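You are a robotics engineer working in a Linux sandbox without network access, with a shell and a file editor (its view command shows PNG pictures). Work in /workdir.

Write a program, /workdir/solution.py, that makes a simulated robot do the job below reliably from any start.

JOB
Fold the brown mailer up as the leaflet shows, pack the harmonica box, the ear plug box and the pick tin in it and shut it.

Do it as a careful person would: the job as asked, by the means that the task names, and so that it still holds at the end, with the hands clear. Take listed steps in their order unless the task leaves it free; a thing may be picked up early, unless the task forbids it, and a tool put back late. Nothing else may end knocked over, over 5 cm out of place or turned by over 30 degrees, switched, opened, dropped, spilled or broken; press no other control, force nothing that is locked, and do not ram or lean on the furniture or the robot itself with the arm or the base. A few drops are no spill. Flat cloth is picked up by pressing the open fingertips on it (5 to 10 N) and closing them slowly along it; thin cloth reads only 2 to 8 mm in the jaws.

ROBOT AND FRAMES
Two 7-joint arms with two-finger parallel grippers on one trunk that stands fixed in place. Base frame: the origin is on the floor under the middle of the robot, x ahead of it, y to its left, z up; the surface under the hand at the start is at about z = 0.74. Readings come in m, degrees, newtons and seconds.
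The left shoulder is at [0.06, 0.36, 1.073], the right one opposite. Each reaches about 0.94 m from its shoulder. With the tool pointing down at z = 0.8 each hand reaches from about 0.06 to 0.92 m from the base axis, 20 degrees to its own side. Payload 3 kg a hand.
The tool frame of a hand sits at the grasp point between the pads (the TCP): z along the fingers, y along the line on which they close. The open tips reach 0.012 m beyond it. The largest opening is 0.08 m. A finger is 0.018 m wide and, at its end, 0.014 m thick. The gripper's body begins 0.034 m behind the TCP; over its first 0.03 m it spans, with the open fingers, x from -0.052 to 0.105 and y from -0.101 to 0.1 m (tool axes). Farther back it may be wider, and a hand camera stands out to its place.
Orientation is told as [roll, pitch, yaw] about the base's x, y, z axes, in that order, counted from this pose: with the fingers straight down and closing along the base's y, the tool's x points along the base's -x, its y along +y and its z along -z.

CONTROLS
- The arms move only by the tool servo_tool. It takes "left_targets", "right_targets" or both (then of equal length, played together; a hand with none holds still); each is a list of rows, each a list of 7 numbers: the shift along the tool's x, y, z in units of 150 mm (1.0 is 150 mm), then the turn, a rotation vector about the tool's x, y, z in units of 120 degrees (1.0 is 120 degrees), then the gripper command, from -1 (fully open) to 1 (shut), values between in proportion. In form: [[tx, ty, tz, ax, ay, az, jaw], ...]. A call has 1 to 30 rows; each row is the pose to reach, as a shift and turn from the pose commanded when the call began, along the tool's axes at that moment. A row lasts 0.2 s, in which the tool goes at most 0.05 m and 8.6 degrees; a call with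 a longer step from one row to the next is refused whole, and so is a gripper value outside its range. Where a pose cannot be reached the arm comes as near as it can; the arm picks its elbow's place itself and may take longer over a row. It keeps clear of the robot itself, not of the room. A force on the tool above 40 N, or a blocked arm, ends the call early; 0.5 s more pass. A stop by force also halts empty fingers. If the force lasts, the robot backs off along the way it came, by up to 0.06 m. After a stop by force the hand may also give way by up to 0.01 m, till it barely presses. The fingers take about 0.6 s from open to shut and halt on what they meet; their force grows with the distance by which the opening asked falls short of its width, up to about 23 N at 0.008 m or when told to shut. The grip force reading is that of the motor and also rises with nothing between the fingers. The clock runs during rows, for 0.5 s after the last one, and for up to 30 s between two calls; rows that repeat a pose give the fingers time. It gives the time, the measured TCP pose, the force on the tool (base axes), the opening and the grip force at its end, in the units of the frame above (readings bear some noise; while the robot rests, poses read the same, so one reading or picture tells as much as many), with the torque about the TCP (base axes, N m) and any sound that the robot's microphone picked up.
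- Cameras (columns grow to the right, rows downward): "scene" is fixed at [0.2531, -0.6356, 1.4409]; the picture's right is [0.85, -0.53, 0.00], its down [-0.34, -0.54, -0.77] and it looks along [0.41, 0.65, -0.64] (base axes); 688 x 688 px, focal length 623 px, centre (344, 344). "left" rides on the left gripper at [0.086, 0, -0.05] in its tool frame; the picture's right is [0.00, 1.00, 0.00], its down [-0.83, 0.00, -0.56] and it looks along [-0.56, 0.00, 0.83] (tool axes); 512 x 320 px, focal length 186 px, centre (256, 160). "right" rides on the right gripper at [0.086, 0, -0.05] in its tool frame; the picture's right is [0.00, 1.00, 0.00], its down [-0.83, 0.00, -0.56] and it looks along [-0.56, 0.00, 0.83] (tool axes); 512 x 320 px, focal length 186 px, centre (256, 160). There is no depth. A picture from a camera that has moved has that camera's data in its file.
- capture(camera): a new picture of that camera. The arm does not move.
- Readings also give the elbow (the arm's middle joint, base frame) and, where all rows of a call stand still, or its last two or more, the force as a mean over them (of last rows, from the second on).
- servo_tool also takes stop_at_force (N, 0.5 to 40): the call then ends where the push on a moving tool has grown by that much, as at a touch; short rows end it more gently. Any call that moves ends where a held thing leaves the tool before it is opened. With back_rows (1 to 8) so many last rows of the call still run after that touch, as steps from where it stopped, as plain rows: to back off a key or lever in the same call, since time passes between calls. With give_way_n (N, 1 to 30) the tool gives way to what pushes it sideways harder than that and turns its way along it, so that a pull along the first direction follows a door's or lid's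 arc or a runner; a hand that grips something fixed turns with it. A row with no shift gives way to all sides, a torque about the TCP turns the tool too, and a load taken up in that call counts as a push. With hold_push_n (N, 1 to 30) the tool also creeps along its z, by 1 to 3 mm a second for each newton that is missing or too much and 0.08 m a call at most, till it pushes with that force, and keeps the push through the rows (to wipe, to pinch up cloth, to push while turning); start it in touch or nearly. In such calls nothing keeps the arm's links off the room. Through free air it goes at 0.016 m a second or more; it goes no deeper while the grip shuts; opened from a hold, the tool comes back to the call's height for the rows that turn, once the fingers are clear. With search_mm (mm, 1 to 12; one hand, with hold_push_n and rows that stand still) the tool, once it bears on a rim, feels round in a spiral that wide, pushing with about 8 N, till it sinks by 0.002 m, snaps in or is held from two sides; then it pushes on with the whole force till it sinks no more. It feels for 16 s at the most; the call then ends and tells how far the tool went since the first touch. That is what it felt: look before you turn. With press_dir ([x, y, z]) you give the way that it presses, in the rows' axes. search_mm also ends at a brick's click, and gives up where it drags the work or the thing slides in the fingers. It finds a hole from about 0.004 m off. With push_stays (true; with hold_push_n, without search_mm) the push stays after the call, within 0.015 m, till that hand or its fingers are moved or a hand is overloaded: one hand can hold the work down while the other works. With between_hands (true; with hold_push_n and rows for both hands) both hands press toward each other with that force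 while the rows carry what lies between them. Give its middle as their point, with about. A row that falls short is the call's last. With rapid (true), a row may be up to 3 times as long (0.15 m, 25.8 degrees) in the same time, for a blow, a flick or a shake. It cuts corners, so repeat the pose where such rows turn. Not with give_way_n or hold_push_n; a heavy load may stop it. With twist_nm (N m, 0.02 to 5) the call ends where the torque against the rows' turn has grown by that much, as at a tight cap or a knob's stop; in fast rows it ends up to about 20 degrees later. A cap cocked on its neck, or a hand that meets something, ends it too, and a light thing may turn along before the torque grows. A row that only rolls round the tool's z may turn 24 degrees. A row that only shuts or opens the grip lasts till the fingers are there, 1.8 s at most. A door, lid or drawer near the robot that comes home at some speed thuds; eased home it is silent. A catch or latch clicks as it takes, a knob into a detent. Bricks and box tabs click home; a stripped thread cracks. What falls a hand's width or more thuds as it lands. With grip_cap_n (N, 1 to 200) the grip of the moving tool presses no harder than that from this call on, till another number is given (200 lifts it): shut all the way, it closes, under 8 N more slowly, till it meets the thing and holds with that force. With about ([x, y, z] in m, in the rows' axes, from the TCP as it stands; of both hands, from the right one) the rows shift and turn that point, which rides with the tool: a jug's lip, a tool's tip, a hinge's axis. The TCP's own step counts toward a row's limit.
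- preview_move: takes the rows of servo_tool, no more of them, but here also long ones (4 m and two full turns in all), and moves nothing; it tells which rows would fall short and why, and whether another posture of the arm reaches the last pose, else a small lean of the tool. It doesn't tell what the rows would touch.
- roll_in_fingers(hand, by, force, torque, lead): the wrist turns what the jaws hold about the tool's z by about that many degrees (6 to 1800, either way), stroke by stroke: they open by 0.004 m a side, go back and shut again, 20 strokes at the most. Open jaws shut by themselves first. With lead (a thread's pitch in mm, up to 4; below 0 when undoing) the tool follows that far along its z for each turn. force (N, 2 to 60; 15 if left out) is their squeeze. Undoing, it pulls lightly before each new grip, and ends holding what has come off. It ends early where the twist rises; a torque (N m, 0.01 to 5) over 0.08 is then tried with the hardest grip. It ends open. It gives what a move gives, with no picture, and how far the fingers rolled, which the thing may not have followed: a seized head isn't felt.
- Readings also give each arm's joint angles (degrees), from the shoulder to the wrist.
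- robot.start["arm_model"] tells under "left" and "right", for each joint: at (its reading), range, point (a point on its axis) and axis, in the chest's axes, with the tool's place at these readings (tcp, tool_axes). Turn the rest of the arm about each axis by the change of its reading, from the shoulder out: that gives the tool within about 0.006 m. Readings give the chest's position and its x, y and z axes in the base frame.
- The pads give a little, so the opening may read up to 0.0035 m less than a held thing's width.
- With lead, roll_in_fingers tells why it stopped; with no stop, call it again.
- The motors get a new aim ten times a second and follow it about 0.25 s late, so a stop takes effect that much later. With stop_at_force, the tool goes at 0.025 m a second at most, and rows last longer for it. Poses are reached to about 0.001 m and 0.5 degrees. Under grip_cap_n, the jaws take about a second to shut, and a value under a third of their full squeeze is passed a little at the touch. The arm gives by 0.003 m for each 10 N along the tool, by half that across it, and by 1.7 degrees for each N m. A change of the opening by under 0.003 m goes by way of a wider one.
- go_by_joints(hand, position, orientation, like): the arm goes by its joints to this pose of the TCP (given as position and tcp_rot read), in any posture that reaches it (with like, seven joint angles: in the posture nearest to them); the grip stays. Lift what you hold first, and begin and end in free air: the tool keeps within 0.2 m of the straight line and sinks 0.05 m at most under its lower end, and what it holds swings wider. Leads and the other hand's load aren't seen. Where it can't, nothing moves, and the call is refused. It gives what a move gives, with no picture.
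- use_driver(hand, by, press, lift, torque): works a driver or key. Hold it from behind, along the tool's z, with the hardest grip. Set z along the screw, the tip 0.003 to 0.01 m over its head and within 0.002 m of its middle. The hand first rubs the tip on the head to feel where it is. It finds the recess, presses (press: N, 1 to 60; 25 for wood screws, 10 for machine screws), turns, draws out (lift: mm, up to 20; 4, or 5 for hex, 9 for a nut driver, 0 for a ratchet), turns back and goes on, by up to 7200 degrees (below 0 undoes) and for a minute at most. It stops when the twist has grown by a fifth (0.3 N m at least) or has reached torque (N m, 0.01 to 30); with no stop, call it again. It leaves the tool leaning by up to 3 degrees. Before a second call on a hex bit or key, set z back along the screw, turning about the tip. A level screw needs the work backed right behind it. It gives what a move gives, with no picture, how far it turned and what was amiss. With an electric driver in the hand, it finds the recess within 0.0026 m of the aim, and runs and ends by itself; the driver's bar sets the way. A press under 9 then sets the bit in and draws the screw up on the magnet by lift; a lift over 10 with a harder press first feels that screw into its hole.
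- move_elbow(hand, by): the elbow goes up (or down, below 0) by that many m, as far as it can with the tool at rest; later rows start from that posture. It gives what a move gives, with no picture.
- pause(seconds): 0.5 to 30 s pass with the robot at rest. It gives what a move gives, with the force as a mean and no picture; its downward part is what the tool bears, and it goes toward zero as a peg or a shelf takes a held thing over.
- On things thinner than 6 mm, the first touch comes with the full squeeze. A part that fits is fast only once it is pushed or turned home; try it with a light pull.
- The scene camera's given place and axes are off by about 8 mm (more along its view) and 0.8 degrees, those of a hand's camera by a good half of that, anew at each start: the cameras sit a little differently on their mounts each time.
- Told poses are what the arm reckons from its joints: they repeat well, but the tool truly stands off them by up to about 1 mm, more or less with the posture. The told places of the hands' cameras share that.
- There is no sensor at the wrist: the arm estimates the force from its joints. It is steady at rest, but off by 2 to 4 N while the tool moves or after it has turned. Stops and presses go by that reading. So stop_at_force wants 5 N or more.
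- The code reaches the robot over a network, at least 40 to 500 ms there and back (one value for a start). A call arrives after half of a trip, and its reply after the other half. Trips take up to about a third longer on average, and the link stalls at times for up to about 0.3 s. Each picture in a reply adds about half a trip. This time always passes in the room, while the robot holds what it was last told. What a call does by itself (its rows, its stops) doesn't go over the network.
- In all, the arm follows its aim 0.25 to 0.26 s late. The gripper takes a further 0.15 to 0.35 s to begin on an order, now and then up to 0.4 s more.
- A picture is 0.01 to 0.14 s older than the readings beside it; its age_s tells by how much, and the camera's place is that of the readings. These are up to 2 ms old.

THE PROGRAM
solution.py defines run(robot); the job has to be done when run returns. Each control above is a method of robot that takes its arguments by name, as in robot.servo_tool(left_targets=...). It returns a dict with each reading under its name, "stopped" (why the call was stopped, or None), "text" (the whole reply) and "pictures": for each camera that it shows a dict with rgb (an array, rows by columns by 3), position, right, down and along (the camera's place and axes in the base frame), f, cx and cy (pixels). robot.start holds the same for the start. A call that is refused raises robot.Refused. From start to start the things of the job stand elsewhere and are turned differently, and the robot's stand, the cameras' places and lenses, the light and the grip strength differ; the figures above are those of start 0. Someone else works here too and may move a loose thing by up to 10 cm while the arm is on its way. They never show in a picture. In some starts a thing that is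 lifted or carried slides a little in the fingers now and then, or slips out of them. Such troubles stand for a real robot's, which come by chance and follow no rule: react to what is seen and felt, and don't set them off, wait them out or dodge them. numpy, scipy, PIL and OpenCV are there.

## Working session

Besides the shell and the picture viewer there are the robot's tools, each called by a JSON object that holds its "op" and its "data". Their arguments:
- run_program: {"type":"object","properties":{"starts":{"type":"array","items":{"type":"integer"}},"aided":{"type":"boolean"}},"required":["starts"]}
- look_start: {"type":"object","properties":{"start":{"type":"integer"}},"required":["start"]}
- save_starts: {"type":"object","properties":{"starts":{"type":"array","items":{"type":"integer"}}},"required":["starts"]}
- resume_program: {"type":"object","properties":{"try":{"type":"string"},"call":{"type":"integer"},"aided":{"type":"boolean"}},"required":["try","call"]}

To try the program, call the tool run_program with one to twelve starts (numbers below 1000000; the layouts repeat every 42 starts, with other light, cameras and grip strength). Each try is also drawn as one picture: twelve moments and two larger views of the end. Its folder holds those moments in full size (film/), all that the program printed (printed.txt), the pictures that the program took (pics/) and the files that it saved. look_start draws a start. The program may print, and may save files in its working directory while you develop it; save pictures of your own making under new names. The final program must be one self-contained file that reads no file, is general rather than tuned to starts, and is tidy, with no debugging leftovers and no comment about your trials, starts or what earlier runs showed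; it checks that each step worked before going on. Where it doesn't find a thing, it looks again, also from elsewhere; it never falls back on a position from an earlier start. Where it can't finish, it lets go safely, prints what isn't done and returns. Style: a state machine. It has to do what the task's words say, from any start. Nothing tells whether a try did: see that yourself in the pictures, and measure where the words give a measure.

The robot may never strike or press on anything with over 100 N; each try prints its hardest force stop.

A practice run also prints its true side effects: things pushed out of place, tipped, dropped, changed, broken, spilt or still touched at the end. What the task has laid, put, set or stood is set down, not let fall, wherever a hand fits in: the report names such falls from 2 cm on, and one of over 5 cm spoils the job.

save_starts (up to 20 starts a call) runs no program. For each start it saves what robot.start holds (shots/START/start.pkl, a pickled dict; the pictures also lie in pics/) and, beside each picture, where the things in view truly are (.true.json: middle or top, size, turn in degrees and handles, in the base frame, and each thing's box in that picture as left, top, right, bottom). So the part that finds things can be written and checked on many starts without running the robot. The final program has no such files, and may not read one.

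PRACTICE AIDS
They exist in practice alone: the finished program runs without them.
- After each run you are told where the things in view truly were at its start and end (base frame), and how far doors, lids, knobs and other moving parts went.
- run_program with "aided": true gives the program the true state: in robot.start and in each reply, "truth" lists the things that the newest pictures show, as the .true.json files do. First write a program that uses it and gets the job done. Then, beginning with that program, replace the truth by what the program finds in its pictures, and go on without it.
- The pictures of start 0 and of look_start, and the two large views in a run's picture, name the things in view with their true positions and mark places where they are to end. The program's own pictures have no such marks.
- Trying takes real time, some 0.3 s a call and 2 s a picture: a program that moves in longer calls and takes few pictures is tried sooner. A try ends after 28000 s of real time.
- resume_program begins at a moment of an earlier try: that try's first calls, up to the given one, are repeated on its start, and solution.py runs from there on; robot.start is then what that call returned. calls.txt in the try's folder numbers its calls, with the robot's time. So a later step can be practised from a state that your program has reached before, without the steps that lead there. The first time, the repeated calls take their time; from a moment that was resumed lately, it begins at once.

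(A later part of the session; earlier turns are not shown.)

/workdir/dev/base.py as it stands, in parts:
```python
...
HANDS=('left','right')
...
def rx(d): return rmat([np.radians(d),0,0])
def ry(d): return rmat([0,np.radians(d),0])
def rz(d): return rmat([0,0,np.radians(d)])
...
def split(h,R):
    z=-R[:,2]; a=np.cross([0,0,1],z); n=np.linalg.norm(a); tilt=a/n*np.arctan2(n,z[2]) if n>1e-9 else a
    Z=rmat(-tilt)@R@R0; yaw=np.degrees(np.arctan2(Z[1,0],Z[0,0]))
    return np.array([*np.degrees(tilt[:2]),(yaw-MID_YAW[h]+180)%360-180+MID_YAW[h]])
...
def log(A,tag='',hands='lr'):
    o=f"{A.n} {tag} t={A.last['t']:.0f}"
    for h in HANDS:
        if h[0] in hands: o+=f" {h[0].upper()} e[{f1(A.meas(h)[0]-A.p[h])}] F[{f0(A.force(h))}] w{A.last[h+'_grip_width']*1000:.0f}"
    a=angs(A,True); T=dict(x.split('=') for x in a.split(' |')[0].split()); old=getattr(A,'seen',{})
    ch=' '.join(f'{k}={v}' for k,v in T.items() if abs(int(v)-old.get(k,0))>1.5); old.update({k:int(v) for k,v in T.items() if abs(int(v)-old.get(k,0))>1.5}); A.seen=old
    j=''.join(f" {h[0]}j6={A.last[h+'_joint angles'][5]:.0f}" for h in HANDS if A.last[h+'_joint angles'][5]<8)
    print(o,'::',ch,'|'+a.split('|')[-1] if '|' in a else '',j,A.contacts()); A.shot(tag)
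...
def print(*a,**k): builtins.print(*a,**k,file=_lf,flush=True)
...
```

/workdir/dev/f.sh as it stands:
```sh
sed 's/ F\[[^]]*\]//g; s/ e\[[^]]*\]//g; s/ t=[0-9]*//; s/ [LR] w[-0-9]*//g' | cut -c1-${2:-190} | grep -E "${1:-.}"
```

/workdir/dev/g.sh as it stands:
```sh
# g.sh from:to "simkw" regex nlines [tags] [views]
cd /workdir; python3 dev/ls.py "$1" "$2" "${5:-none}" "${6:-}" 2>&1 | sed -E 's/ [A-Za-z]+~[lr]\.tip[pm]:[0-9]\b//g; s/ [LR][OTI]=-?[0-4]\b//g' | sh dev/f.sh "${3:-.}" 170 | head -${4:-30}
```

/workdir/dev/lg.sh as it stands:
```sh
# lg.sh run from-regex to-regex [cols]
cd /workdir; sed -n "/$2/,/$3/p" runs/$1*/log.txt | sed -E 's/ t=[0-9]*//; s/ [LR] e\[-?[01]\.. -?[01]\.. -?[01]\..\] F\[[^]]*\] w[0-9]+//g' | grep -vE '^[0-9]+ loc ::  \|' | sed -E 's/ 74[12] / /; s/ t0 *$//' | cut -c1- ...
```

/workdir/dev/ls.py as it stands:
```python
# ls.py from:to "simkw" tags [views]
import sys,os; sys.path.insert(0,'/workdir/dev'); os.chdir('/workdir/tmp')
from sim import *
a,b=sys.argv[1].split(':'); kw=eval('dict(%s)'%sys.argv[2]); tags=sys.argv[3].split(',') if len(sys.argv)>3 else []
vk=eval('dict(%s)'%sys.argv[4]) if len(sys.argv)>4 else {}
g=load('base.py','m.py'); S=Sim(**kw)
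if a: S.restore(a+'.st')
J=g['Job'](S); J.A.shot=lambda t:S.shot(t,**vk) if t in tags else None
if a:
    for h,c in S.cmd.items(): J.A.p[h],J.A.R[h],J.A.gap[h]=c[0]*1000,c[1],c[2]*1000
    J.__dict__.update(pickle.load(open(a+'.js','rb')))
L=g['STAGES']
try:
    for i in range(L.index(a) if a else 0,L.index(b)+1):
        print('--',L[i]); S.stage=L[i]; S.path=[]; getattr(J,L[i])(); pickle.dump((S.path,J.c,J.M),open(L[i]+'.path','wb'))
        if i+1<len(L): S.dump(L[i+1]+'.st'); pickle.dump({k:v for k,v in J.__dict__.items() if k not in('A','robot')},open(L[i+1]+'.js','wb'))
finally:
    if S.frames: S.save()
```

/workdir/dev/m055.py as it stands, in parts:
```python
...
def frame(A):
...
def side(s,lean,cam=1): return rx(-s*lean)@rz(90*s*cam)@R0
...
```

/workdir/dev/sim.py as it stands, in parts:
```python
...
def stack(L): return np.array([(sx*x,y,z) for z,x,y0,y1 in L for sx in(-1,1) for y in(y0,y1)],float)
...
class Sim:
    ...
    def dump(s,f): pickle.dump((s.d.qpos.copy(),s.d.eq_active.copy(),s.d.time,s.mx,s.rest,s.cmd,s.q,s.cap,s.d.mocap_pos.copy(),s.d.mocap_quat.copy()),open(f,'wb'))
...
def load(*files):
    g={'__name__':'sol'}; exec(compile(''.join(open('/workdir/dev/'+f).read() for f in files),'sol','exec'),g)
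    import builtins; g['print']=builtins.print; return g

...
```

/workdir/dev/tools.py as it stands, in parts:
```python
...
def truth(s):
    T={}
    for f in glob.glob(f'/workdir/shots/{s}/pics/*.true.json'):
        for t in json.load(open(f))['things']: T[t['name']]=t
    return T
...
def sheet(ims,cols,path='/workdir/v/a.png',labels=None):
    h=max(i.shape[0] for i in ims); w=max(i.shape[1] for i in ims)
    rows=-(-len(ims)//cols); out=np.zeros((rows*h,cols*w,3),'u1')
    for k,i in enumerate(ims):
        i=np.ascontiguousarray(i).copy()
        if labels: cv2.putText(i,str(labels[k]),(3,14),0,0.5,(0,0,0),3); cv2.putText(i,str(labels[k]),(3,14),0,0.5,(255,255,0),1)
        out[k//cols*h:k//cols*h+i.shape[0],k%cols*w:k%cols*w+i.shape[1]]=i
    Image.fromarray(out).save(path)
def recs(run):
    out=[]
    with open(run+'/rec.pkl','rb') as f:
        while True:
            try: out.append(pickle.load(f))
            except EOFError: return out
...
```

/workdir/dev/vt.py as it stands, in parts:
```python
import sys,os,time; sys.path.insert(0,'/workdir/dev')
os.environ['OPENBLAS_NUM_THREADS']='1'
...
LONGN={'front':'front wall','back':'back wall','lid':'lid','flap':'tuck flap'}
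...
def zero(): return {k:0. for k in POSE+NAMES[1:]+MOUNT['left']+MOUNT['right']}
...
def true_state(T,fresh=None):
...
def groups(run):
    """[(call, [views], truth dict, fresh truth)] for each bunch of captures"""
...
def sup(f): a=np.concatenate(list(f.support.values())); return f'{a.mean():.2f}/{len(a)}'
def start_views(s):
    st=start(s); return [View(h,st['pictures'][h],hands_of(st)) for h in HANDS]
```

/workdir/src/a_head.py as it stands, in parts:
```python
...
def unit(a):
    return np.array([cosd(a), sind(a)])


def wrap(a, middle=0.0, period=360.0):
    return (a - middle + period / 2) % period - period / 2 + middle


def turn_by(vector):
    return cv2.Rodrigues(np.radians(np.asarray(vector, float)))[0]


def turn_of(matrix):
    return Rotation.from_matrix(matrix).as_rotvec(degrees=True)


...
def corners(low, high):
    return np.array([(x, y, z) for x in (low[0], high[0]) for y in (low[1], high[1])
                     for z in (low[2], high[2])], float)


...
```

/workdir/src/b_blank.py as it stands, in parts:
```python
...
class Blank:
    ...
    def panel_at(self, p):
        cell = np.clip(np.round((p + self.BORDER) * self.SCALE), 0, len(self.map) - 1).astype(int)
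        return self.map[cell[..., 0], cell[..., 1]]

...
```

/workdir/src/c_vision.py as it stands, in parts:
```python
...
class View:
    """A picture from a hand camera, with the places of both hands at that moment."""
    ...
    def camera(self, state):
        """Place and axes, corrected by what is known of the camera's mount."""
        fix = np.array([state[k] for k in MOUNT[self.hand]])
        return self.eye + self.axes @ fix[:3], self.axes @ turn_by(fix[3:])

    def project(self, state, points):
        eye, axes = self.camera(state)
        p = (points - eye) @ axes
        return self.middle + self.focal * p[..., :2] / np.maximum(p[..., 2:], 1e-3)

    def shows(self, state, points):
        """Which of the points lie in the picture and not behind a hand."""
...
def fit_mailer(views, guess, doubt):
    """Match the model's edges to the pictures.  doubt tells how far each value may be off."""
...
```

```bash
cd /workdir && cat > src/d_search.py <<'E'
CELL = 4.0
GRID_X, GRID_Y = np.arange(60, 1200, CELL), np.arange(-560, 760, CELL)
Thing = namedtuple('Thing', 'size hues')
THINGS = {'ear plug box': Thing((68, 48, 18), [(100, 175)]),
          'pick tin': Thing((61, 37, 17), [(-15, 13), (-15, 18)]),
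          'harmonica box': Thing((106, 32, 22), [(205, 255), (213, 255), (217, 255)])}


def yellow_slopes(views, state):
    """A map of the table plane, seen from above: the way in which it gets more like the wood."""
    ground = np.stack(np.meshgrid(GRID_X, GRID_Y, [TABLE + 1.5], indexing='ij'), -1)[:, :, 0]
    total, count = 0.0, 0.0
    for view in views:
        pixel = view.project(state, ground).astype(np.float32)
        yellow = np.log(cv2.remap(view.colour, pixel, None, cv2.INTER_LINEAR) + 1) @ CHANNELS[2]
        slope = np.dstack(np.gradient(cv2.GaussianBlur(yellow, (0, 0), 1.2)))
        seen = view.shows(state, ground[::3, ::3].reshape(-1, 3)).reshape(len(GRID_X[::3]), -1)
        seen = cv2.erode(cv2.resize(seen.astype(np.float32), yellow.shape[::-1]), np.ones((5, 5)))
        total += seen[..., None] * slope / (np.linalg.norm(slope, axis=2, keepdims=True) + 0.4)
        count += seen[..., None]
    return (total / np.maximum(count, 1)).astype(np.float32)


def blank_candidates(slopes, count=3):
    """The poses at which the flat blank's outline suits the map best."""
    half = 72
    cells = np.stack(np.meshgrid(*[np.arange(-half, half + 1) * CELL] * 2, indexing='ij'), -1)
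    found = []
    for yaw in range(-120, 240, 4):
        card = BLANK.panel_at(cells @ rz(yaw)[:2, :2]) < 255
        outward = -np.dstack(np.gradient(cv2.GaussianBlur(card.astype(np.float32), (0, 0), 1.5)))
        _, score, _, (j, i) = cv2.minMaxLoc(cv2.matchTemplate(slopes, outward, cv2.TM_CCORR))
        found.append((score, {'x': GRID_X[i + half], 'y': GRID_Y[j + half], 'yaw': float(yaw)}))
    peaks = [b for a, b, c in zip(found[-1:] + found, found, found[1:] + found)
             if a[0] < b[0] >= c[0]]
    return [pose for _, pose in sorted(peaks, key=lambda peak: -peak[0])[:count]]


def table_corner(slopes, state):
    """Where the table's front edge (x) and its left edge (y) run, around the mailer."""
    rise = slopes[:, GRID_Y < state['y'] + 200, 0].sum(1)
    front = GRID_X[np.argmax(rise * (GRID_X < state['x']))]
    fall = -slopes[(GRID_X > front) & (GRID_X < front + 550), :, 1].sum(0)
    return np.array([front, GRID_Y[np.argmax(fall * (GRID_Y > state['y']))]])


def thing_corners(name, pose, base=0.0):
    length, width, height = THINGS[name].size
    box = corners((-length / 2, -width / 2, 0), (length / 2, width / 2, height))
    return box @ rz(pose[2]).T + (pose[0], pose[1], TABLE + base)


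def find_thing(view, state, name, base=0.0):
    """x, y and yaw of a thing that lies flat at that height, from the outline of its colour."""
    length, width, height = THINGS[name].size
    hue, saturation, _ = cv2.split(cv2.cvtColor(view.colour - 8, cv2.COLOR_RGB2HSV))
    ways = unit(np.arange(0, 360, 10))
    eye, axes = view.camera(state)
    best, least = None, 3.0
    for low, high in THINGS[name].hues:
        mask = ((wrap(hue, 120) > low) & (wrap(hue, 120) < high) & (saturation > 0.22))
        mask = cv2.morphologyEx(mask.astype(np.uint8), cv2.MORPH_CLOSE, np.ones((3, 3)))
        for contour in cv2.findContours(mask, cv2.RETR_EXTERNAL, cv2.CHAIN_APPROX_SIMPLE)[0]:
            hull = cv2.convexHull(contour)[:, 0]
            rays = np.c_[(hull - view.middle) / view.focal, np.ones(len(hull))] @ axes.T
            if cv2.contourArea(hull) < 150 or rays[:, 2].max() > -0.1:
                continue
            top = eye + rays * (TABLE + base + 0.7 * height - eye[2]) / rays[:, 2:]
            middle, sides, angle = cv2.minAreaRect(top[:, :2].astype(np.float32))
            if not (0.7 < max(sides) / length < 1.6 and 0.7 < min(sides) / width < 2.2):
                continue
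            extent = (hull @ ways).max(0) + 0.5
            scale = np.mean((top - eye) @ axes[:, 2]) / view.focal

            def misfit(pose):
                return scale * ((view.project(state, thing_corners(name, pose, base)) @ ways).max(0)
                                - extent)

            fit = least_squares(misfit, [*middle, angle + 90 * (sides[1] > sides[0])], method='lm')
            if np.sqrt(np.mean(fit.fun ** 2)) < least:
                best, least = fit.x, np.sqrt(np.mean(fit.fun ** 2))
    return best


E
cat > tmp/t7.py <<'E'
from vt import *
OFF={}
for s in range(40):
    T=truth(s); z=zero(); V=start_views(s); tr=true_state(T)
    t=time.process_time(); S=yellow_slopes(V,z); C=blank_candidates(S); t=time.process_time()-t
    F=[fit_mailer(V,{**z,**c},dict(x=6,y=6,yaw=2.5,**MOUNT_DOUBT)) for c in C]
    c=table_corner(S,tr); OFF[s]=np.round((c-[355,430])/50)*50
    o=''
    for n in THINGS:
      for v in V:
        p=find_thing(v,F[0].state,n)
        if n not in T: o+=' ?' if p is None else ' ?(%.0f,%.0f,%.0f)'%tuple(p); continue
        vis=v.shows(z,thing_corners(n,[*np.array(T[n]['centre'][:2])*1000,T[n]['yaw']])).all()
        o+=(' MISS' if vis else ' -') if p is None else ' (%.0f,%.0f,%.0f)'%(*(p[:2]-np.array(T[n]['centre'][:2])*1000),wrap(p[2]-T[n]['yaw'],0,180))
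    print(s,'%.1fs'%t,'%.0f %.0f %.0f'%(C[0]['x']-tr['x'],C[0]['y']-tr['y'],wrap(C[0]['yaw']-tr['yaw'])),*[sup(f)[:4] for f in F],OFF[s],c-OFF[s],o)
pickle.dump(OFF,open('tmp/off.pkl','wb'))
E
PYTHONPATH=dev:$PYTHONPATH python3 tmp/t7.py 2>&1 | cut -c1-220 | head -70
```

```text
0 0.6s 5 3 -1 0.52 0.42 0.11 [50.  0.] [358. 436.]  MISS - MISS MISS MISS (1,2,-0)
1 0.6s -4 -7 0 0.48 0.23 0.11 [150.  -0.] [334. 428.]  - - MISS MISS - -
2 0.6s -0 -7 2 0.48 0.12 0.19 [100.  -0.] [368. 428.]  - - MISS MISS - MISS
3 0.7s -5 0 0 0.44 0.37 0.15 [ 50. 100.] [342. 428.]  MISS - MISS MISS MISS MISS
4 0.6s 2 -3 3 0.52 0.46 0.10 [150. -50.] [334. 434.]  - - MISS MISS - MISS
5 0.6s -9 -6 -2 0.46 0.12 0.14 [250. 100.] [346. 416.]  - - MISS MISS - (-5,-5,0)
6 0.6s 4 2 -1 0.45 0.40 0.14 [   0. -100.] [368. 428.]  - - MISS MISS - -
7 0.6s -2 0 1 0.46 0.40 0.11 [100. -50.] [348. 430.]  MISS - MISS MISS MISS (3,-0,0)
8 0.6s 2 0 1 0.43 0.15 0.39 [150.  -0.] [346. 424.]  - - - (-0,-1,-0) - -
9 0.6s 6 -2 1 0.52 0.13 0.15 [100.   0.] [352. 432.]  MISS - MISS MISS MISS MISS
10 0.5s 1 7 -2 0.46 0.39 0.10 [50.  0.] [362. 436.]  MISS - MISS MISS MISS MISS
11 0.5s 0 6 -1 0.50 0.46 0.16 [150.  -0.] [354. 428.]  - - MISS MISS - MISS
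12 0.6s -2 4 -0 0.49 0.45 0.06 [100. -50.] [344. 430.]  - (2,2,-0) MISS MISS MISS MISS
13 0.6s -0 -9 -1 0.47 0.36 0.13 [-50.  50.] [354. 422.]  MISS MISS MISS MISS MISS MISS
14 0.6s 2 1 -1 0.51 0.31 0.13 [150. -50.] [358. 426.]  - - MISS MISS - -
15 0.6s 2 -8 1 0.46 0.21 0.13 [ 50. -50.] [358. 430.]  - MISS MISS MISS - MISS
16 0.7s 4 6 -1 0.45 0.39 0.08 [-50.  50.] [350. 430.]  - MISS MISS MISS - MISS
17 0.7s 5 -3 -1 0.50 0.38 0.12 [ 50. 100.] [350. 424.]  MISS (2,-1,0) MISS MISS MISS MISS
18 0.6s 3 2 -0 0.48 0.44 0.17 [ 0. 50.] [372. 426.]  - MISS - MISS - MISS
19 0.5s 2 6 0 0.45 0.16 0.15 [-300.    0.] [360. 432.]  - - MISS (-0,3,-1) - -
20 0.5s -2 -3 0 0.43 0.33 0.19 [300. -50.] [332. 426.]  - - MISS MISS - -
21 0.5s -8 0 -0 0.37 0.33 0.10 [50. 50.] [334. 442.]  MISS - MISS MISS MISS MISS
22 0.6s -2 -3 0 0.54 0.49 0.17 [100.  -0.] [348. 428.]  - (-0,-0,0) MISS MISS MISS MISS
23 0.6s 7 0 -1 0.40 0.33 0.08 [  50. -100.] [354. 428.]  - MISS - MISS MISS MISS
24 0.6s 5 -0 -1 0.52 0.18 0.18 [-300.   -0.] [360. 424.]  - - MISS MISS - (5,-3,1)
25 0.6s 3 -4 1 0.50 0.12 0.19 [100.  50.] [348. 422.]  MISS MISS - MISS MISS MISS
26 0.6s -2 13 -1 0.40 0.39 0.13 [ 50. -50.] [370. 442.]  - - - (-2,9,1) MISS MISS
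27 0.5s -1 -3 -0 0.52 0.18 0.49 [50. -0.] [358. 424.]  - (2,-1,-0) MISS MISS - MISS
28 0.5s 1 -7 1 0.47 0.38 0.09 [ 50. -50.] [358. 426.]  MISS - MISS MISS - -
29 0.6s -2 -4 1 0.49 0.45 0.14 [50.  0.] [374. 432.]  - MISS MISS MISS - MISS
30 0.5s 4 -8 2 0.48 0.35 0.11 [100. -50.] [336. 430.]  - - - MISS - -
31 0.6s 4 7 -1 0.57 0.32 0.14 [100.   0.] [356. 436.]  - - - MISS - -
32 0.6s 1 1 -2 0.47 0.11 0.12 [ 50. -50.] [334. 422.]  - - - MISS - MISS
33 0.7s 1 -0 0 0.50 0.45 0.16 [ -0. 100.] [348. 432.]  - MISS MISS MISS MISS MISS
34 0.5s 5 7 -1 0.42 0.21 0.36 [50. 50.] [362. 438.]  ? ? ? ? - MISS
35 0.5s 0 1 -1 0.47 0.16 0.43 [150. -50.] [378. 430.]  - (-3,3,0) MISS MISS - MISS
36 0.6s 6 4 1 0.47 0.43 0.08 [100. -50.] [364. 430.]  - - MISS - MISS MISS
37 0.5s 2 -2 -1 0.44 0.41 0.19 [150. -50.] [362. 434.]  - - MISS MISS - (-1,1,0)
38 0.6s 6 -6 -0 0.47 0.43 0.23 [100.  -0.] [344. 420.]  - - MISS (4,-2,1) MISS -
39 0.6s 0 0 -0 0.38 0.35 0.13 [100. 100.] [368. 428.]  - (-2,4,0) MISS MISS MISS MISS
```

```bash
cd /workdir && cat > tmp/t8.py <<'E'
from vt import *
z=zero(); z.update(pickle.load(open('tmp/054_start10.cal','rb')))
G=groups('055'); G0=groups('054_start10')
V=[G0[1][1][1]]+[g[1][0] for g in G if g[0] in (71,78,83,87,103,110,115)]+start_views(3)[:1]
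ims=[]
for v in V:
    hue,sat,_=cv2.split(cv2.cvtColor(v.colour-8,cv2.COLOR_RGB2HSV)); im=v.rgb.copy()
    for n,col in zip(THINGS,((255,0,255),(0,255,255),(255,255,0))):
        lo,hi=THINGS[n].hues[0]; m=((wrap(hue,120)>lo)&(wrap(hue,120)<hi)&(sat>.22)).astype('u1')
        cv2.drawContours(im,cv2.findContours(m,cv2.RETR_EXTERNAL,1)[0],-1,col,1); print(find_thing(v,z,n),end=' ')
    ims.append(cv2.resize(im,None,fx=1.25,fy=1.25)); print()
sheet(ims,3)
E
PYTHONPATH=dev:$PYTHONPATH python3 tmp/t8.py 2>&1 | cut -c1-220 | head -70
```

```text
None None None 
[ 428.32 -111.69  112.2 ] None None 
None None None 
[490.09 208.76  84.64] None None 
None [628.8  -45.9  157.04] None 
None None [ 626.89 -135.77   26.81] 
[490.29 205.99  85.47] None None 
None None None 
None None None 
```

View /workdir/v/a.png

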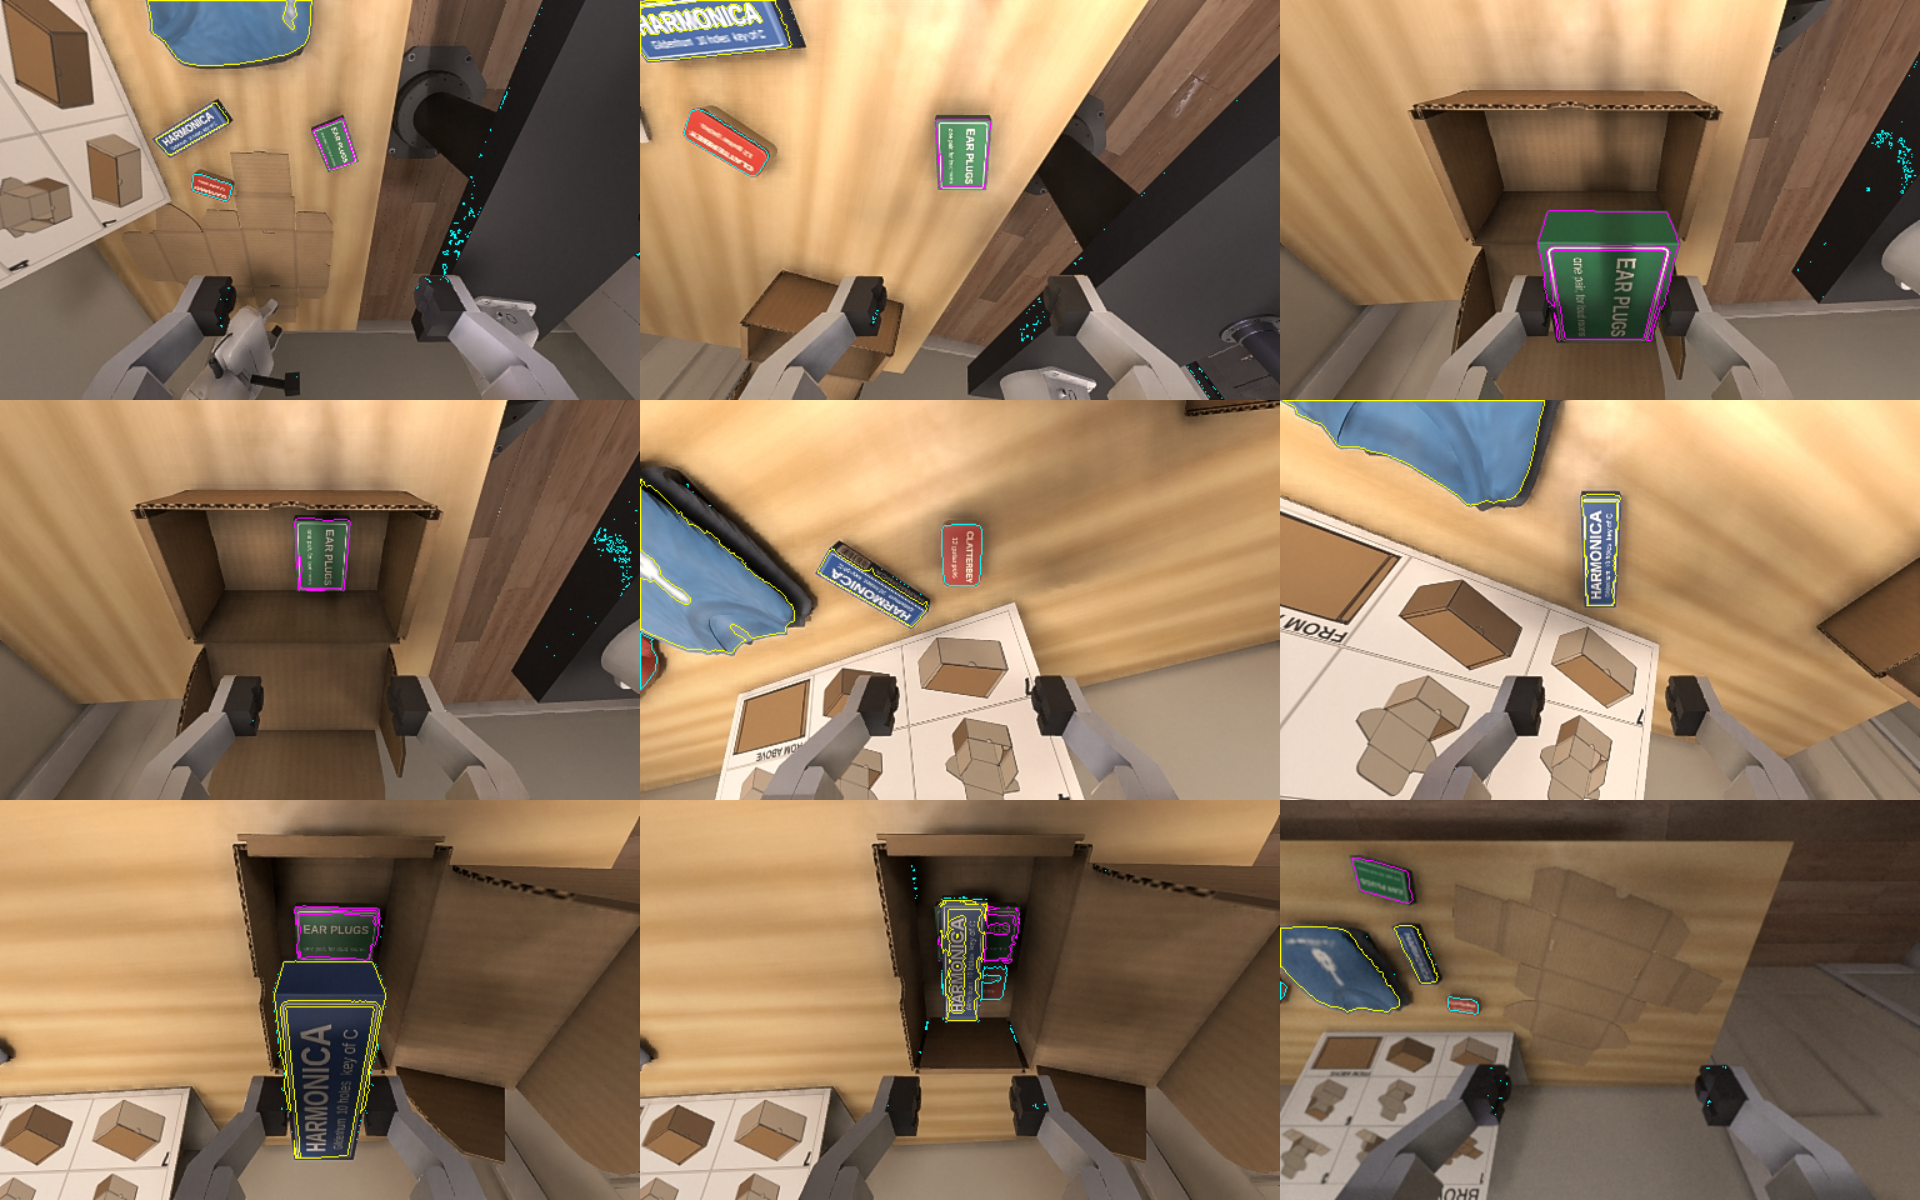

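```bash
cd /workdir && python3 - <<'E'
s=open('src/d_search.py').read()
a=s.index("            extent = (hull @ ways)"); b=s.index("    return best\n")
s=s[:a]+'''            extent = (hull @ ways).max(0)

            def misfit(pose):
                pixel = view.project(state, thing_corners(name, pose, base))
                gaps = (pixel @ ways).max(0) - extent
                return gaps - np.clip(gaps.mean(), 0, 2.5)      # colour ends short of the edge

            fit = least_squares(misfit, [*middle, angle + 90 * (sides[1] > sides[0])], method='lm')
            error = np.sqrt(np.mean(fit.fun ** 2) / cv2.contourArea(hull))
            if error < least:
                best, least = fit.x, error
'''+s[b:]
s=s.replace("best, least = None, 3.0","best, least = None, 0.06").replace("cv2.MORPH_CLOSE, np.ones((3, 3))","cv2.MORPH_CLOSE, np.ones((5, 5))").replace("saturation > 0.22","saturation > 0.2")
s=s.replace("""'size hues')""","""'size bevel hues')""").replace("(68, 48, 18), [","(68, 48, 18), 0, [").replace("(61, 37, 17), [","(61, 37, 17), 4, [").replace("(106, 32, 22), [","(106, 32, 22), 0, [")
s=s.replace("""    length, width, height = THINGS[name].size
    box = corners((-length / 2, -width / 2, 0), (length / 2, width / 2, height))
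""","""    (length, width, height), bevel, _ = THINGS[name]
    box = np.vstack([corners((-x, -y, 0), (x, y, height))
                     for x, y in np.array([length, width]) / 2 - np.eye(2) * bevel])
""")
open('src/d_search.py','w').write(s)
E
PYTHONPATH=dev:$PYTHONPATH python3 tmp/t8.py 2>&1 | cut -c1-220 | head -70; PYTHONPATH=dev:$PYTHONPATH python3 tmp/t7.py 2>&1 | sed -E 's/ .*\]//' | cut -c1-220 | paste - - | head -70
```

```text
[ 428.99 -113.05  112.14] [625.26 -41.08 157.83] [ 626.45 -134.7    27.56] 
[ 428.58 -112.28  111.87] [630.86 -40.15 157.01] None 
None None None 
[490.08 208.44  84.51] None None 
None [627.97 -45.53 157.28] [ 627.31 -138.5    28.77] 
None None [ 626.05 -136.24   26.77] 
[490.46 206.25  85.45] None None 
None [742.61 280.67  16.91] [518.12 192.38 174.41] 
[443.63 -51.06  74.55] [662.97  -8.72  75.84] [557.97 -50.39  -2.61] 
0  (0,-1,-2) - (4,-4,-3) (3,4,-1) (0,-1,-2) (0,2,0)	1  - - (-4,-9,-4) (-4,-1,1) - -
2  - - (2,-4,-4) (2,2,1) - (2,1,-1)	3  (-2,0,-0) - (-1,-1,-4) (-2,3,3) (-1,0,-1) (-3,3,-1)
4  - - (2,-7,5) (1,3,4) - (-1,-1,0)	5  - - (-4,-10,4) (-3,-4,-0) - (-6,-5,0)
6  - - (3,-2,1) (5,6,-1) - -	7  (3,-1,1) - (5,-6,-3) (3,1,1) (3,-2,-3) (2,-0,-0)
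8  - - - (-1,-1,-0) - -	9  (3,-2,1) - (7,-3,-1) (6,3,-5) (5,-3,-2) (3,1,-0)
10  (0,4,2) - (2,2,4) (0,7,1) (4,1,-2) (-1,6,0)	11  - - (-1,-1,-3) (-1,5,2) - (-2,5,-0)
12  - (1,2,1) (3,-3,-0) (3,5,-1) (1,0,-2) (1,3,0)	13  (-1,-6,-2) (0,-3,0) (1,-12,-6) (2,-4,1) (1,-10,-3) (-0,-4,0)
14  - - (5,-5,2) (4,2,1) (3,-2,2) -	15  - (2,-3,2) (5,-7,-3) (7,1,-1) - (6,-2,0)
16  - (1,5,-1) (3,-2,-6) (3,3,-1) - (0,2,-1)	17  (2,-4,-4) (2,-1,-0) (6,-7,-8) (5,-1,-1) MISS (3,-1,-1)
18  - (2,1,1) (5,-6,-1) (6,2,1) - (3,0,0)	19  - - (-2,-0,-2) (-1,3,-2) - -
20  - - (1,-6,-9) (-2,3,1) - -	21  (-4,0,2) - (-0,-2,-3) (-4,5,-1) (-3,1,-4) (-4,4,1)
22  - (-1,-0,0) (1,-4,1) (2,3,4) (-1,-2,-2) (0,0,1)	23  - (6,-0,2) - (7,1,-1) (6,-3,-1) (6,1,0)
24  - - (6,-7,-1) (5,-0,2) - (5,-3,1)	25  (4,-2,-0) (4,1,0) (18,-5,7) (9,1,-4) MISS MISS
26  - - - (-3,8,0) (-2,7,-6) (-3,10,-1)	27  - (1,-1,0) (2,-7,2) (4,2,1) - (1,1,-1)
28  (1,-4,-1) - (4,-4,3) (2,4,-1) - -	29  - (-2,-3,-0) (-1,-7,-2) (-0,0,4) (-3,-4,-2) (-2,-2,0)
30  - - - (2,1,1) - -	31  - - - (1,7,2) - -
32  - - - (-2,0,-2) - (-3,-1,1)	33  - (-3,3,1) (2,-4,-5) (1,4,1) (0,-2,-3) (0,2,-1)
34  ? ? ? ? - MISS	35  - (-3,3,-0) (-2,-2,-3) (0,4,3) - (-3,2,0)
36  - - (0,-4,-4) - (-0,-1,-2) (1,2,0)	37  - - (-1,-4,1) (-0,3,1) - (-2,1,-0)
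38  (2,-4,3) - (5,-8,-6) (4,-2,2) (3,-7,-4) (5,-1,-1)	39  - (-2,4,-0) (1,-3,5) (2,5,2) (-1,-3,-5) (-2,3,-1)
```

```bash
cd /workdir && sed -i "s/\[(-15, 13), (-15, 18)\]/[(-15, 12), (-15, 14)]/" src/d_search.py && cat > src/e_arms.py <<'E'
# ---------------------------------------------------------------- moving

class Trouble(Exception):
    """The job cannot go on."""


# A waypoint: place of the TCP, tool axes and jaw gap (None keeps them), then its pace: at most
# step mm and turn degrees a row, in at least so many rows.
Way = namedtuple('Way', 'place axes gap step turn rows', defaults=(None, None, None, 40, 8, 1))
MIDDLE_YAW = {'left': -65, 'right': 80}
POSE_NOISE = np.diag([0.55 ** 2] * 3 + [np.radians(0.15) ** 2] * 3)


def lean_and_yaw(hand, axes):
    """Tool axes as two angles of lean and a yaw within the range of that hand's wrist."""
    up = -axes[:, 2]
    hinge = np.cross((0, 0, 1), up)
    size = np.linalg.norm(hinge) + 1e-12
    lean = hinge / size * np.degrees(np.arctan2(size, up[2]))
    level = turn_by(-lean) @ axes @ DOWN
    yaw = np.degrees(np.arctan2(level[1, 0], level[0, 0]))
    return np.array([lean[0], lean[1], wrap(yaw, MIDDLE_YAW[hand])])


def axes_between(hand, start, end, count):
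    path = np.linspace(lean_and_yaw(hand, start), lean_and_yaw(hand, end), count + 1)
    return [turn_by((a, b, 0)) @ rz(yaw) @ DOWN for a, b, yaw in path]


class Arms:
    """Plays waypoints on the robot and keeps track of the poses that it was told."""

    def __init__(self, robot):
        self.robot, self.reading = robot, dict(robot.start)
        self.aim, self.aim_doubt, self.clicks = {}, {}, 0
        for hand in HANDS:
            self.aim[hand] = Way(gap=min(self.width(hand), 80))
            self.adopt_measured_pose(hand)

    def pose(self, hand):
        turn = Rotation.from_euler('xyz', self.reading[hand + '_tcp_rot'], degrees=True)
        return np.array(self.reading[hand + '_position']) * 1000, turn.as_matrix() @ DOWN

    def width(self, hand):
        return self.reading[hand + '_grip_width'] * 1000

    def lag(self, hand):
        """How far the hand has given way to what it touches."""
        return self.pose(hand)[0] - self.aim[hand].place

    def call(self, control, **arguments):
        try:
            reply = getattr(self.robot, control)(**arguments)
        except self.robot.Refused as refusal:
            raise Trouble(f'the robot refused a move: {refusal}') from refusal
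        self.reading.update(reply)
        self.clicks += 'heard: click' in reply['text']
        return reply

    def wait(self, seconds):
        self.call('pause', seconds=seconds)

    def view(self, hand):
        picture = self.call('capture', camera=hand)['pictures'][hand]
        return View(hand, picture, {h: (*self.pose(h), self.width(h)) for h in HANDS})

    def set_posture(self, hand, way, joints):
        angles = Rotation.from_matrix(way.axes @ DOWN).as_euler('xyz', degrees=True)
        self.call('go_by_joints', hand=hand, position=[x / 1000 for x in way.place],
                  orientation=angles.tolist(), like=joints)
        self.adopt_measured_pose(hand)

    def adopt_measured_pose(self, hand):
        self.aim[hand] = Way(*self.pose(hand), self.aim[hand].gap)
        self.aim_doubt[hand] = 2 * POSE_NOISE

    def advance_aim(self, hand, aim, free):
        """Rows are relative, so the aim drifts; in free air the measured pose corrects it."""
        lever = np.eye(6)
        lever[:3, 3:] = np.cross(np.eye(3), self.aim[hand].place - aim.place)
        doubt = lever @ self.aim_doubt[hand] @ lever.T + 0.003 * POSE_NOISE
        self.aim[hand], self.aim_doubt[hand] = aim, doubt
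        error = np.r_[self.lag(hand), np.radians(turn_of(self.pose(hand)[1] @ aim.axes.T))]
        if free and np.linalg.norm(error[:3]) > 2.5:
            self.adopt_measured_pose(hand)
        elif free:
            gain = doubt @ np.linalg.inv(doubt + POSE_NOISE)
            fix = gain @ error
            self.aim[hand] = Way(aim.place + fix[:3], turn_by(np.degrees(fix[3:])) @ aim.axes,
                                 aim.gap)
            self.aim_doubt[hand] = doubt - gain @ doubt

    def cut_into_rows(self, paths):
        rows, here = {hand: [] for hand in paths}, dict(self.aim)
        for ways in zip(*paths.values()):
            goals, count = {}, 1
            for hand, way in zip(paths, ways):
                goal = goals[hand] = Way(*(old if new is None else new
                                           for old, new in zip(here[hand][:3], way)))
                turns = axes_between(hand, here[hand].axes, goal.axes, 4)
                angle = 4 * max(np.linalg.norm(turn_of(a.T @ b)) for a, b in zip(turns, turns[1:]))
                length = np.linalg.norm(goal.place - here[hand].place)
                count = max(count, way.rows, int(max(length / way.step, angle / way.turn) + 0.999))
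            for hand, goal in goals.items():
                poses = zip(np.linspace(here[hand].place, goal.place, count + 1),
                            axes_between(hand, here[hand].axes, goal.axes, count))
                rows[hand] += [Way(place, axes, goal.gap) for place, axes in poses][1:]
                here[hand] = rows[hand][-1]
        return rows

    def targets(self, hand, rows):
        place, axes = self.aim[hand][:2]
        return [np.r_[(row.place - place) @ axes / 150, turn_of(axes.T @ row.axes) / 120,
                      1 - row.gap / 40].tolist() for row in rows]

    def rows_after_stop(self, rows, why):
        """What is left of a stopped move, led in by a slow return to where it broke off."""
        row = re.search(r'row (\d+)', why)
        done = max(0, int(row[1]) - 2) if row else 0
        rest = {hand: rows[hand][done:] if hand in rows else [self.aim[hand]] for hand in HANDS}
        for hand in HANDS if 'force' in why else rows:
            self.adopt_measured_pose(hand)
        moved = [hand for hand in HANDS if hand in rows
                 or np.linalg.norm(rest[hand][0].place - self.aim[hand].place) > 1.5]
        lead = self.cut_into_rows({hand: [Way(*rest[hand][0][:3], 1.2, 1)] for hand in moved})
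        count = max(map(len, rest.values()))
        return {hand: lead[hand] + (rest[hand] + rest[hand][-1:] * count)[1:count]
                for hand in moved}

    def move(self, paths, free=False):
        """Play the hands' waypoints together.  free: they end touching nothing."""
        rows, stops = self.cut_into_rows(paths), 0
        while any(rows.values()):
            reply = self.call('servo_tool', **{hand + '_targets': self.targets(hand, part[:30])
                                               for hand, part in rows.items()})
            if any(float(x) > 0.02 for x in re.findall(r'short by ([\d.]+) m', reply['text'])):
                for hand in rows:
                    self.adopt_measured_pose(hand)
                raise Trouble('a pose is out of reach')
            if reply['stopped']:
                rows, stops = self.rows_after_stop(rows, reply['stopped']), stops + 1
                if stops > (2 if 'force' in reply['stopped'] else 5):
                    raise Trouble('a hand is blocked')
            else:
                for hand, part in rows.items():
                    self.advance_aim(hand, part[:30][-1], free and len(part) <= 30)
                rows = {hand: part[30:] for hand, part in rows.items()}

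    def go(self, hand, *ways, free=False):
        self.move({hand: ways}, free)


def camera_at(eye, axes, **more):
    return Way(np.asarray(eye) - axes @ (86, 0, -50), axes, **more)


def from_side(side, lean, camera=-1):
    """Tool axes that lean out to a side and close along X; the camera is inside (+1) or outside."""
    return rx(-side * lean) @ rz(90 * side * camera) @ DOWN


class Frame:
    """The mailer's frame; it makes waypoints out of places and axes given in it."""

    def __init__(self, x, y, yaw):
        self.pose = np.array([x, y, yaw])
        self.origin, self.turn = np.array([x, y, TABLE]), rz(yaw)

    def to_base(self, place):
        return self.origin + np.asarray(place) @ self.turn.T

    def way(self, place, axes, gap=None, point=TIP, **pace):
        """Bring that point of the tool to the place."""
        return Way(self.to_base(place - axes @ point), self.turn @ axes, gap, **pace)

    def touch(self, place, normal, axes, gap, **pace):
        """Bring the fingertips onto a face that runs through the place."""
        tips = corners((-8.7, -gap / 2 - 13.5, 0), (8.7, gap / 2 + 13.5, 0))
        return self.way(place - (tips @ axes.T @ normal).min() * np.asarray(normal), axes, gap,
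                        **pace)


class FrontGrip:
    """A hand on the top edge of the front wall, y out from the middle and leaning to that side."""

    def __init__(self, hand, frame, y, lean, height):
        self.hand, self.frame = hand, frame
        self.y, self.lean, self.height = y, lean, height
        self.angle = 87.0

    def way(self, angle=None, gap=None, out=0, lift=0, rock=0, upright=False, **pace):
        """The wall at that angle, the floor lifted or rocked up about its back crease."""
        angle = self.angle if angle is None else angle
        axes = ry((self.angle if upright else angle) - 90) @ from_side(np.sign(self.y), self.lean)
        x, z = (self.height + out) * unit(angle)
        place = (49, 0, 1.5) + ry(rock) @ (-98 - x, self.y, z + lift)
        return self.frame.way(place, ry(rock) @ axes, gap, **pace)

    def rolled(self, angle, pivot, **pace):
        """The floor rolled about a line on the table that runs along X at Y = pivot."""
        place, axes = self.way()[:2]
        hinge, roll = self.frame.to_base((0, pivot, 0)), turn_by(angle * self.frame.turn[:, 0])
        return Way(hinge + roll @ (place - hinge), roll @ axes, **pace)


E
grep -h -E "NOTE|RESYNC" runs/05[345]*/log.txt | cut -c1-260 | head -30; python3 - <<'E'
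import sys; sys.path.insert(0,'/workdir/dev')
from tools import *
seen=set()
for rn in sorted(glob.glob('/workdir/runs/0[345]*')):
    try: R=recs(rn)
    except Exception: continue
    for n,k,r in R:
        import re
        for l in [r.get('stopped') or '']+[l for l in r['text'].split('\n') if not l.startswith(('t:','left_','right_','chest','left j','right j'))]:
            key=re.sub(r'[-\d.]+|left|right','#',l)[:60]
            if key not in seen: seen.add(key); print(rn[-10:],n,l[:420])
E
```

```text
NOTE 84 ['stopped in row 12 (right hand): the held thing left the tool; the commanded pose is now the measured one']
RESYNC left 0.2 1.3 4.6 2 1 0 
NOTE 115 ['stopped in row 16 (left hand): the held thing left the tool; the commanded pose is now the measured one']
NOTE 117 ['stopped in row 12 (left hand): the held thing left the tool; the commanded pose is now the measured one']
NOTE 124 ['heard: click']
NOTE 161 ['heard: click']
NOTE 195 ['stopped in row 16 (right hand): the held thing left the tool; the commanded pose is now the measured one']
NOTE 200 ['heard: click']
NOTE 214 ['stopped in row 10 (right hand): the held thing left the tool; the commanded pose is now the measured one']
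RESYNC left 1.4 2.1 5.9 -1 -2 0 
NOTE 236 ['stopped in row 10 (left hand): the held thing left the tool; the commanded pose is now the measured one']
RESYNC right -0.4 -1.7 3.4 -1 -2 2 
NOTE 75 ['stopped in row 12 (left hand):  41 N ']
RESYNC left -0.5 0.8 -3.3 1 1 1 
NOTE 84 ['stopped in row 6 (left hand): the held thing left the tool; the commanded pose is now the measured one']
RESYNC right 2.1 -0.5 9.1 1 2 -0 
NOTE 163 ['stopped in row 1 (left hand): the held thing left the tool; the commanded pose is now the measured one']
NOTE 166 ['heard: click']
RESYNC right 0.5 0.2 4.0 -1 2 0 
NOTE 198 ['heard: click']
NOTE 213 ['stopped in row 8 (right hand): the held thing left the tool; the commanded pose is now the measured one']
RESYNC left 0.7 2.3 3.5 2 0 1 
NOTE 235 ['stopped in row 10 (left hand): the held thing left the tool; the commanded pose is now the measured one']
RESYNC right -0.4 -2.0 5.6 -1 4 -1 
RESYNC left 0.1 0.3 4.3 -1 -5 -1 
030_start7 start 
030_start7 capture taken
030_start7 servo_tool stopped in row 13 (left hand): the force on the tool passed its limit at 40 N (the readings are from after the stop); the commanded pose is now the measured one
030_start7 servo_tool stops so far: 1, the hardest at 40 N
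030_start7 servo_tool right hand out of reach, approached as far as the arm can: row 7 (row 7: the arm would meet the other arm; short by 0.004 m and 0.0 degrees)
030_start7 servo_tool stopped in row 2 (left hand): the held thing left the tool; the commanded pose is now the measured one
043_start7 servo_tool heard: click
49_start29 preview_move right hand would fall short: row 2 (row 2: joint 2, 7 at its end (1 is at the shoulder); short by 0.001 m and 23.0 degrees; another posture of the arm reaches the last pose)
```

```bash
cd /workdir && cat > tmp/t2.py <<'E'
from vt import *
for rn in ('054_start10','054_start29'):
  G=groups(rn)
  for g in G[7:11]:
    T=g[3]; print(g[0],T['brown mailer']['tilt'],{k:(round(T['brown mailer '+LONGN[k]]['pivot'][2]*1000-741.5,1),round(T['brown mailer '+LONGN[k]]['now'])) for k in ('front','back','lid','flap','left outer','right outer','left top','right top') if 'brown mailer '+LONGN[k] in T})
E
PYTHONPATH=dev:$PYTHONPATH python3 tmp/t2.py 2>&1 | cut -c1-250; sh dev/lg.sh 054_start10 '-- front' '-- ears_r' 2>&1 | cut -c1-150 | head -50; sh dev/lg.sh 055_start10 '-- close' 'done' | cut -c1-150 | head -30
```

```text
50 0 {'front': (0.5, 67), 'back': (0.5, 27), 'left outer': (-0.5, 1), 'right outer': (0.5, 0), 'left top': (0.5, 0), 'right top': (0.5, 0)}
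56 5 {'front': (0.5, 67), 'back': (8.5, 36), 'lid': (57.5, 1), 'flap': (121.5, 0), 'right outer': (4.5, 0), 'right top': (4.5, 0)}
61 2 {'back': (4.5, 40), 'lid': (51.5, 2), 'flap': (114.5, 0), 'right outer': (1.5, 1), 'right top': (-0.5, 1)}
69 0 {'front': (-0.5, 66), 'back': (0.5, 73), 'flap': (160.5, 0), 'right outer': (0.5, 0), 'right top': (-0.5, -1)}
50 0 {'front': (-0.5, 67), 'back': (-0.5, 27), 'left outer': (-0.5, 1), 'right outer': (-0.5, 0), 'left top': (0.5, 0), 'right top': (0.5, 0)}
56 5 {'front': (0.5, 67), 'back': (9.5, 36), 'lid': (56.5, 1), 'flap': (120.5, 0), 'right outer': (4.5, 1), 'right top': (5.5, 0)}
61 3 {'back': (5.5, 39), 'lid': (51.5, 2), 'flap': (112.5, 0), 'right outer': (1.5, 1), 'right top': (-0.5, 1)}
69 0 {'front': (0.5, 67), 'back': (-0.5, 73), 'flap': (160.5, 0), 'right outer': (0.5, 0), 'right top': (-0.5, -1)}
-- front
11 hold L e[1.8 0.2 7.7] F[-3 -2 18] w50 ::  | 551 141 y-2
13 touch L e[2.3 -0.0 7.7] F[-2 -3 18] w50 R e[-3.4 0.4 -0.1] F[-7 -3 2] w0 ::  | 551 140 y-2
14 lift L e[2.9 -0.2 7.8] F[0 -2 18] w50 R e[-3.3 -0.2 -0.8] F[-7 -4 1] w0 :: FW=33 | 552 140 y-2
18 loc :: FW=10 | 552 140 y-2
19 lift2 L e[3.3 -0.3 7.8] F[3 -2 18] w50 R e[-2.6 -0.7 0.4] F[-8 -6 6] w0 :: FW=42 | 553 140 y-1
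21 over L e[3.4 -0.3 7.8] F[3 -1 18] w50 :: FW=118 | 553 140 y-1
22 rel L e[3.4 -0.4 7.8] F[3 -2 18] w50 :: FW=67 | 553 140 y-1
30 grip ::  | 553 140 y-1
-- place
39 carried ::  | 493 261 y0
-- back1
44 hold L e[1.3 0.1 3.9] F[1 -5 8] w0 ::  | 492 261 y0
46 swung L e[2.0 0.4 4.5] F[3 -5 9] w0 :: FW=40 BW=61 LID=2 | 521 260 788 y1 t63  
47 eased L e[1.8 0.7 4.3] F[2 -5 8] w0 :: FW=50 BW=36 | 503 261 772 y0 t37  
49 down :: FW=67 BW=27 | 494 262 y0
-- back2
54 under :: FW=74 BW=38 | 494 261 748 y-1 t8  
58 loc :: FW=67 BW=36 | 488 256 746 y-3 t5  
60 hold R e[2.4 0.4 8.8] F[2 -2 23] w55 :: BW=40 | 484 255 746 y-2 t2  
64 b60 R e[2.3 0.4 8.8] F[3 -2 22] w55 :: BW=55 LID=5 RO=2 | 484 255 751 y-2 t4  
65 b90 R e[2.3 0.4 8.8] F[2 -2 22] w55 :: BW=84 LID=7 RI=2 | 483 255 752 y-2 t4  
66 b142 R e[2.3 0.4 8.8] F[2 -2 21] w55 :: RO=-0 | 483 255 y-2
68 rel R e[2.3 0.4 8.8] F[2 -2 23] w55 :: BW=73 | 483 255 y-2
-- back3
73 behind R e[2.3 0.4 8.8] F[2 -2 24] w55 :: LID=1 | 483 255 y-2
74 b135 R e[2.1 0.5 8.8] F[2 -3 23] w55 :: BW=135 | 482 255 y-2
76 over L e[1.3 -0.8 4.5] F[0 -2 11] w0 R e[2.0 0.5 8.8] F[2 -2 23] w55 :: FW=49 BW=160 LID=-3 LBE=-69 RBE=-69 | 482 255 y-2
77 rel R e[2.0 0.5 8.8] F[0 -2 24] w55 :: FW=53 BW=96 LID=-0 LBE=-36 RBE=-36 | 482 255 y-2
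-- ears_r
-- close 117
124 ready R e[-0.1 -0.2 3.9] F[-3 -3 6] w60 :: FW=90 | 510 200 y85
125 l-45 R e[0.0 0.3 3.9] F[-3 -2 6] w60 :: BW=87 LID=-40 | 510 200 y85
129 l0 R e[0.1 0.7 3.9] F[-2 -0 4] w60 :: BW=91 LID=-1 | 510 200 y85
133 l22 R e[0.0 0.8 3.9] F[-2 -0 5] w60 :: LID=21 | 510 200 y85
137 l38 R e[0.0 0.6 3.9] F[-3 -0 5] w60 :: LID=37 | 510 200 y85
142 tucked :: LID=35 TF=134 | 510 200 y85
146 entered :: LID=58 TF=111 | 510 199 y85
147 left :: FW=82 TF=103 | 510 198 y85
151 l86 :: LID=84 TF=93 | 509 195 y85
152 n0 :: LID=89 TF=90 | 509 195 y85
156 n-3 :: LID=91 TF=88 | 509 195 y85
160 n-6 L e[0.1 0.5 2.9] F[-4 2 10] w60 ::  | 509 195 y85
165 done :: LID=86 TF=92 | 509 195 y85
```

```bash
cd /workdir && for r in 054_start10 054_start29 053_start29 051_start10; do grep -E "^[0-9]+ (carried|swung|eased|down|under) " runs/$r/log.txt | head -5 | sed -E 's/L e\[[^]]*\] F\[[^]]*\] w[0-9-]+//' | cut -c1-150; done; sh dev/g.sh :back2 "start=10" "swung|eased|down|under" 8 "grip,swung,eased,down,under" "views=((90,0),),span=.3,size=380,at=(0,0,.07)"
```

```text
39 carried t=58 R e[0.2 0.8 -0.1] F[0 -2 4] w3 ::  | 493 261 742 y0 t0  
46 swung t=76  R e[-0.2 -0.6 0.7] F[-1 -5 2] w3 :: FW=40 BW=61 LID=2 | 521 260 788 y1 t63  
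47 eased t=79  R e[-0.1 0.2 0.3] F[-1 -4 4] w3 :: FW=50 BW=36 | 503 261 772 y0 t37  
49 down t=85  R e[-0.0 0.4 0.8] F[1 -2 4] w3 :: FW=67 BW=27 | 494 262 742 y0 t0  
54 under t=97  R e[0.6 -0.2 0.1] F[0 -3 3] w3 :: FW=74 BW=38 | 494 261 748 y-1 t8  
39 carried t=60 R e[0.7 0.6 0.2] F[-2 4 2] w3 ::  | 492 260 742 y0 t0  
46 swung t=77  R e[-0.7 -0.3 0.2] F[-3 2 -2] w3 :: FW=41 BW=61 LID=2 | 521 259 787 y1 t62  
47 eased t=80  R e[0.9 0.4 0.2] F[1 3 -1] w3 :: FW=51 BW=36 | 503 260 772 y0 t37  
49 down t=87  R e[0.4 0.6 0.5] F[-4 2 5] w3 :: FW=67 BW=27 | 493 260 741 y0 t0  
54 under t=99  R e[0.3 0.1 0.3] F[-1 3 2] w3 :: FW=75 BW=37 | 493 259 748 y0 t8  
18 carried t=58 R e[0.3 0.4 0.5] F[-0 2 -0] w3 ::  | 480 260 742 y0 t0  
22 swung t=75  R e[-0.7 -0.4 0.3] F[-2 1 -2] w3 :: FW=56 BW=61 LID=2 | 508 258 788 y1 t62  
23 eased t=78  R e[-0.0 0.2 0.4] F[1 4 -2] w3 :: FW=66 BW=36 | 490 259 772 y0 t37  
25 down t=85  R e[0.4 0.2 0.4] F[-0 4 2] w3 :: FW=83 BW=26 | 480 259 742 y0 t0  
27 under t=98  R e[0.1 -0.2 0.2] F[-0 3 3] w3 :: FW=91 BW=37 | 480 259 749 y-1 t8  
46 swung :: FW=36 BW=65 | 520 260 787 y-0 t66  
47 eased :: FW=49 BW=38 | 501 261 772 y-0 t38  
49 down :: FW=67 BW=25 | 491 262 742 y0 t1  
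54 under :: BW=46 LID=3 | 491 262 744 y-0 t1  LW~l.body:1 TF~l.rootp:3
```

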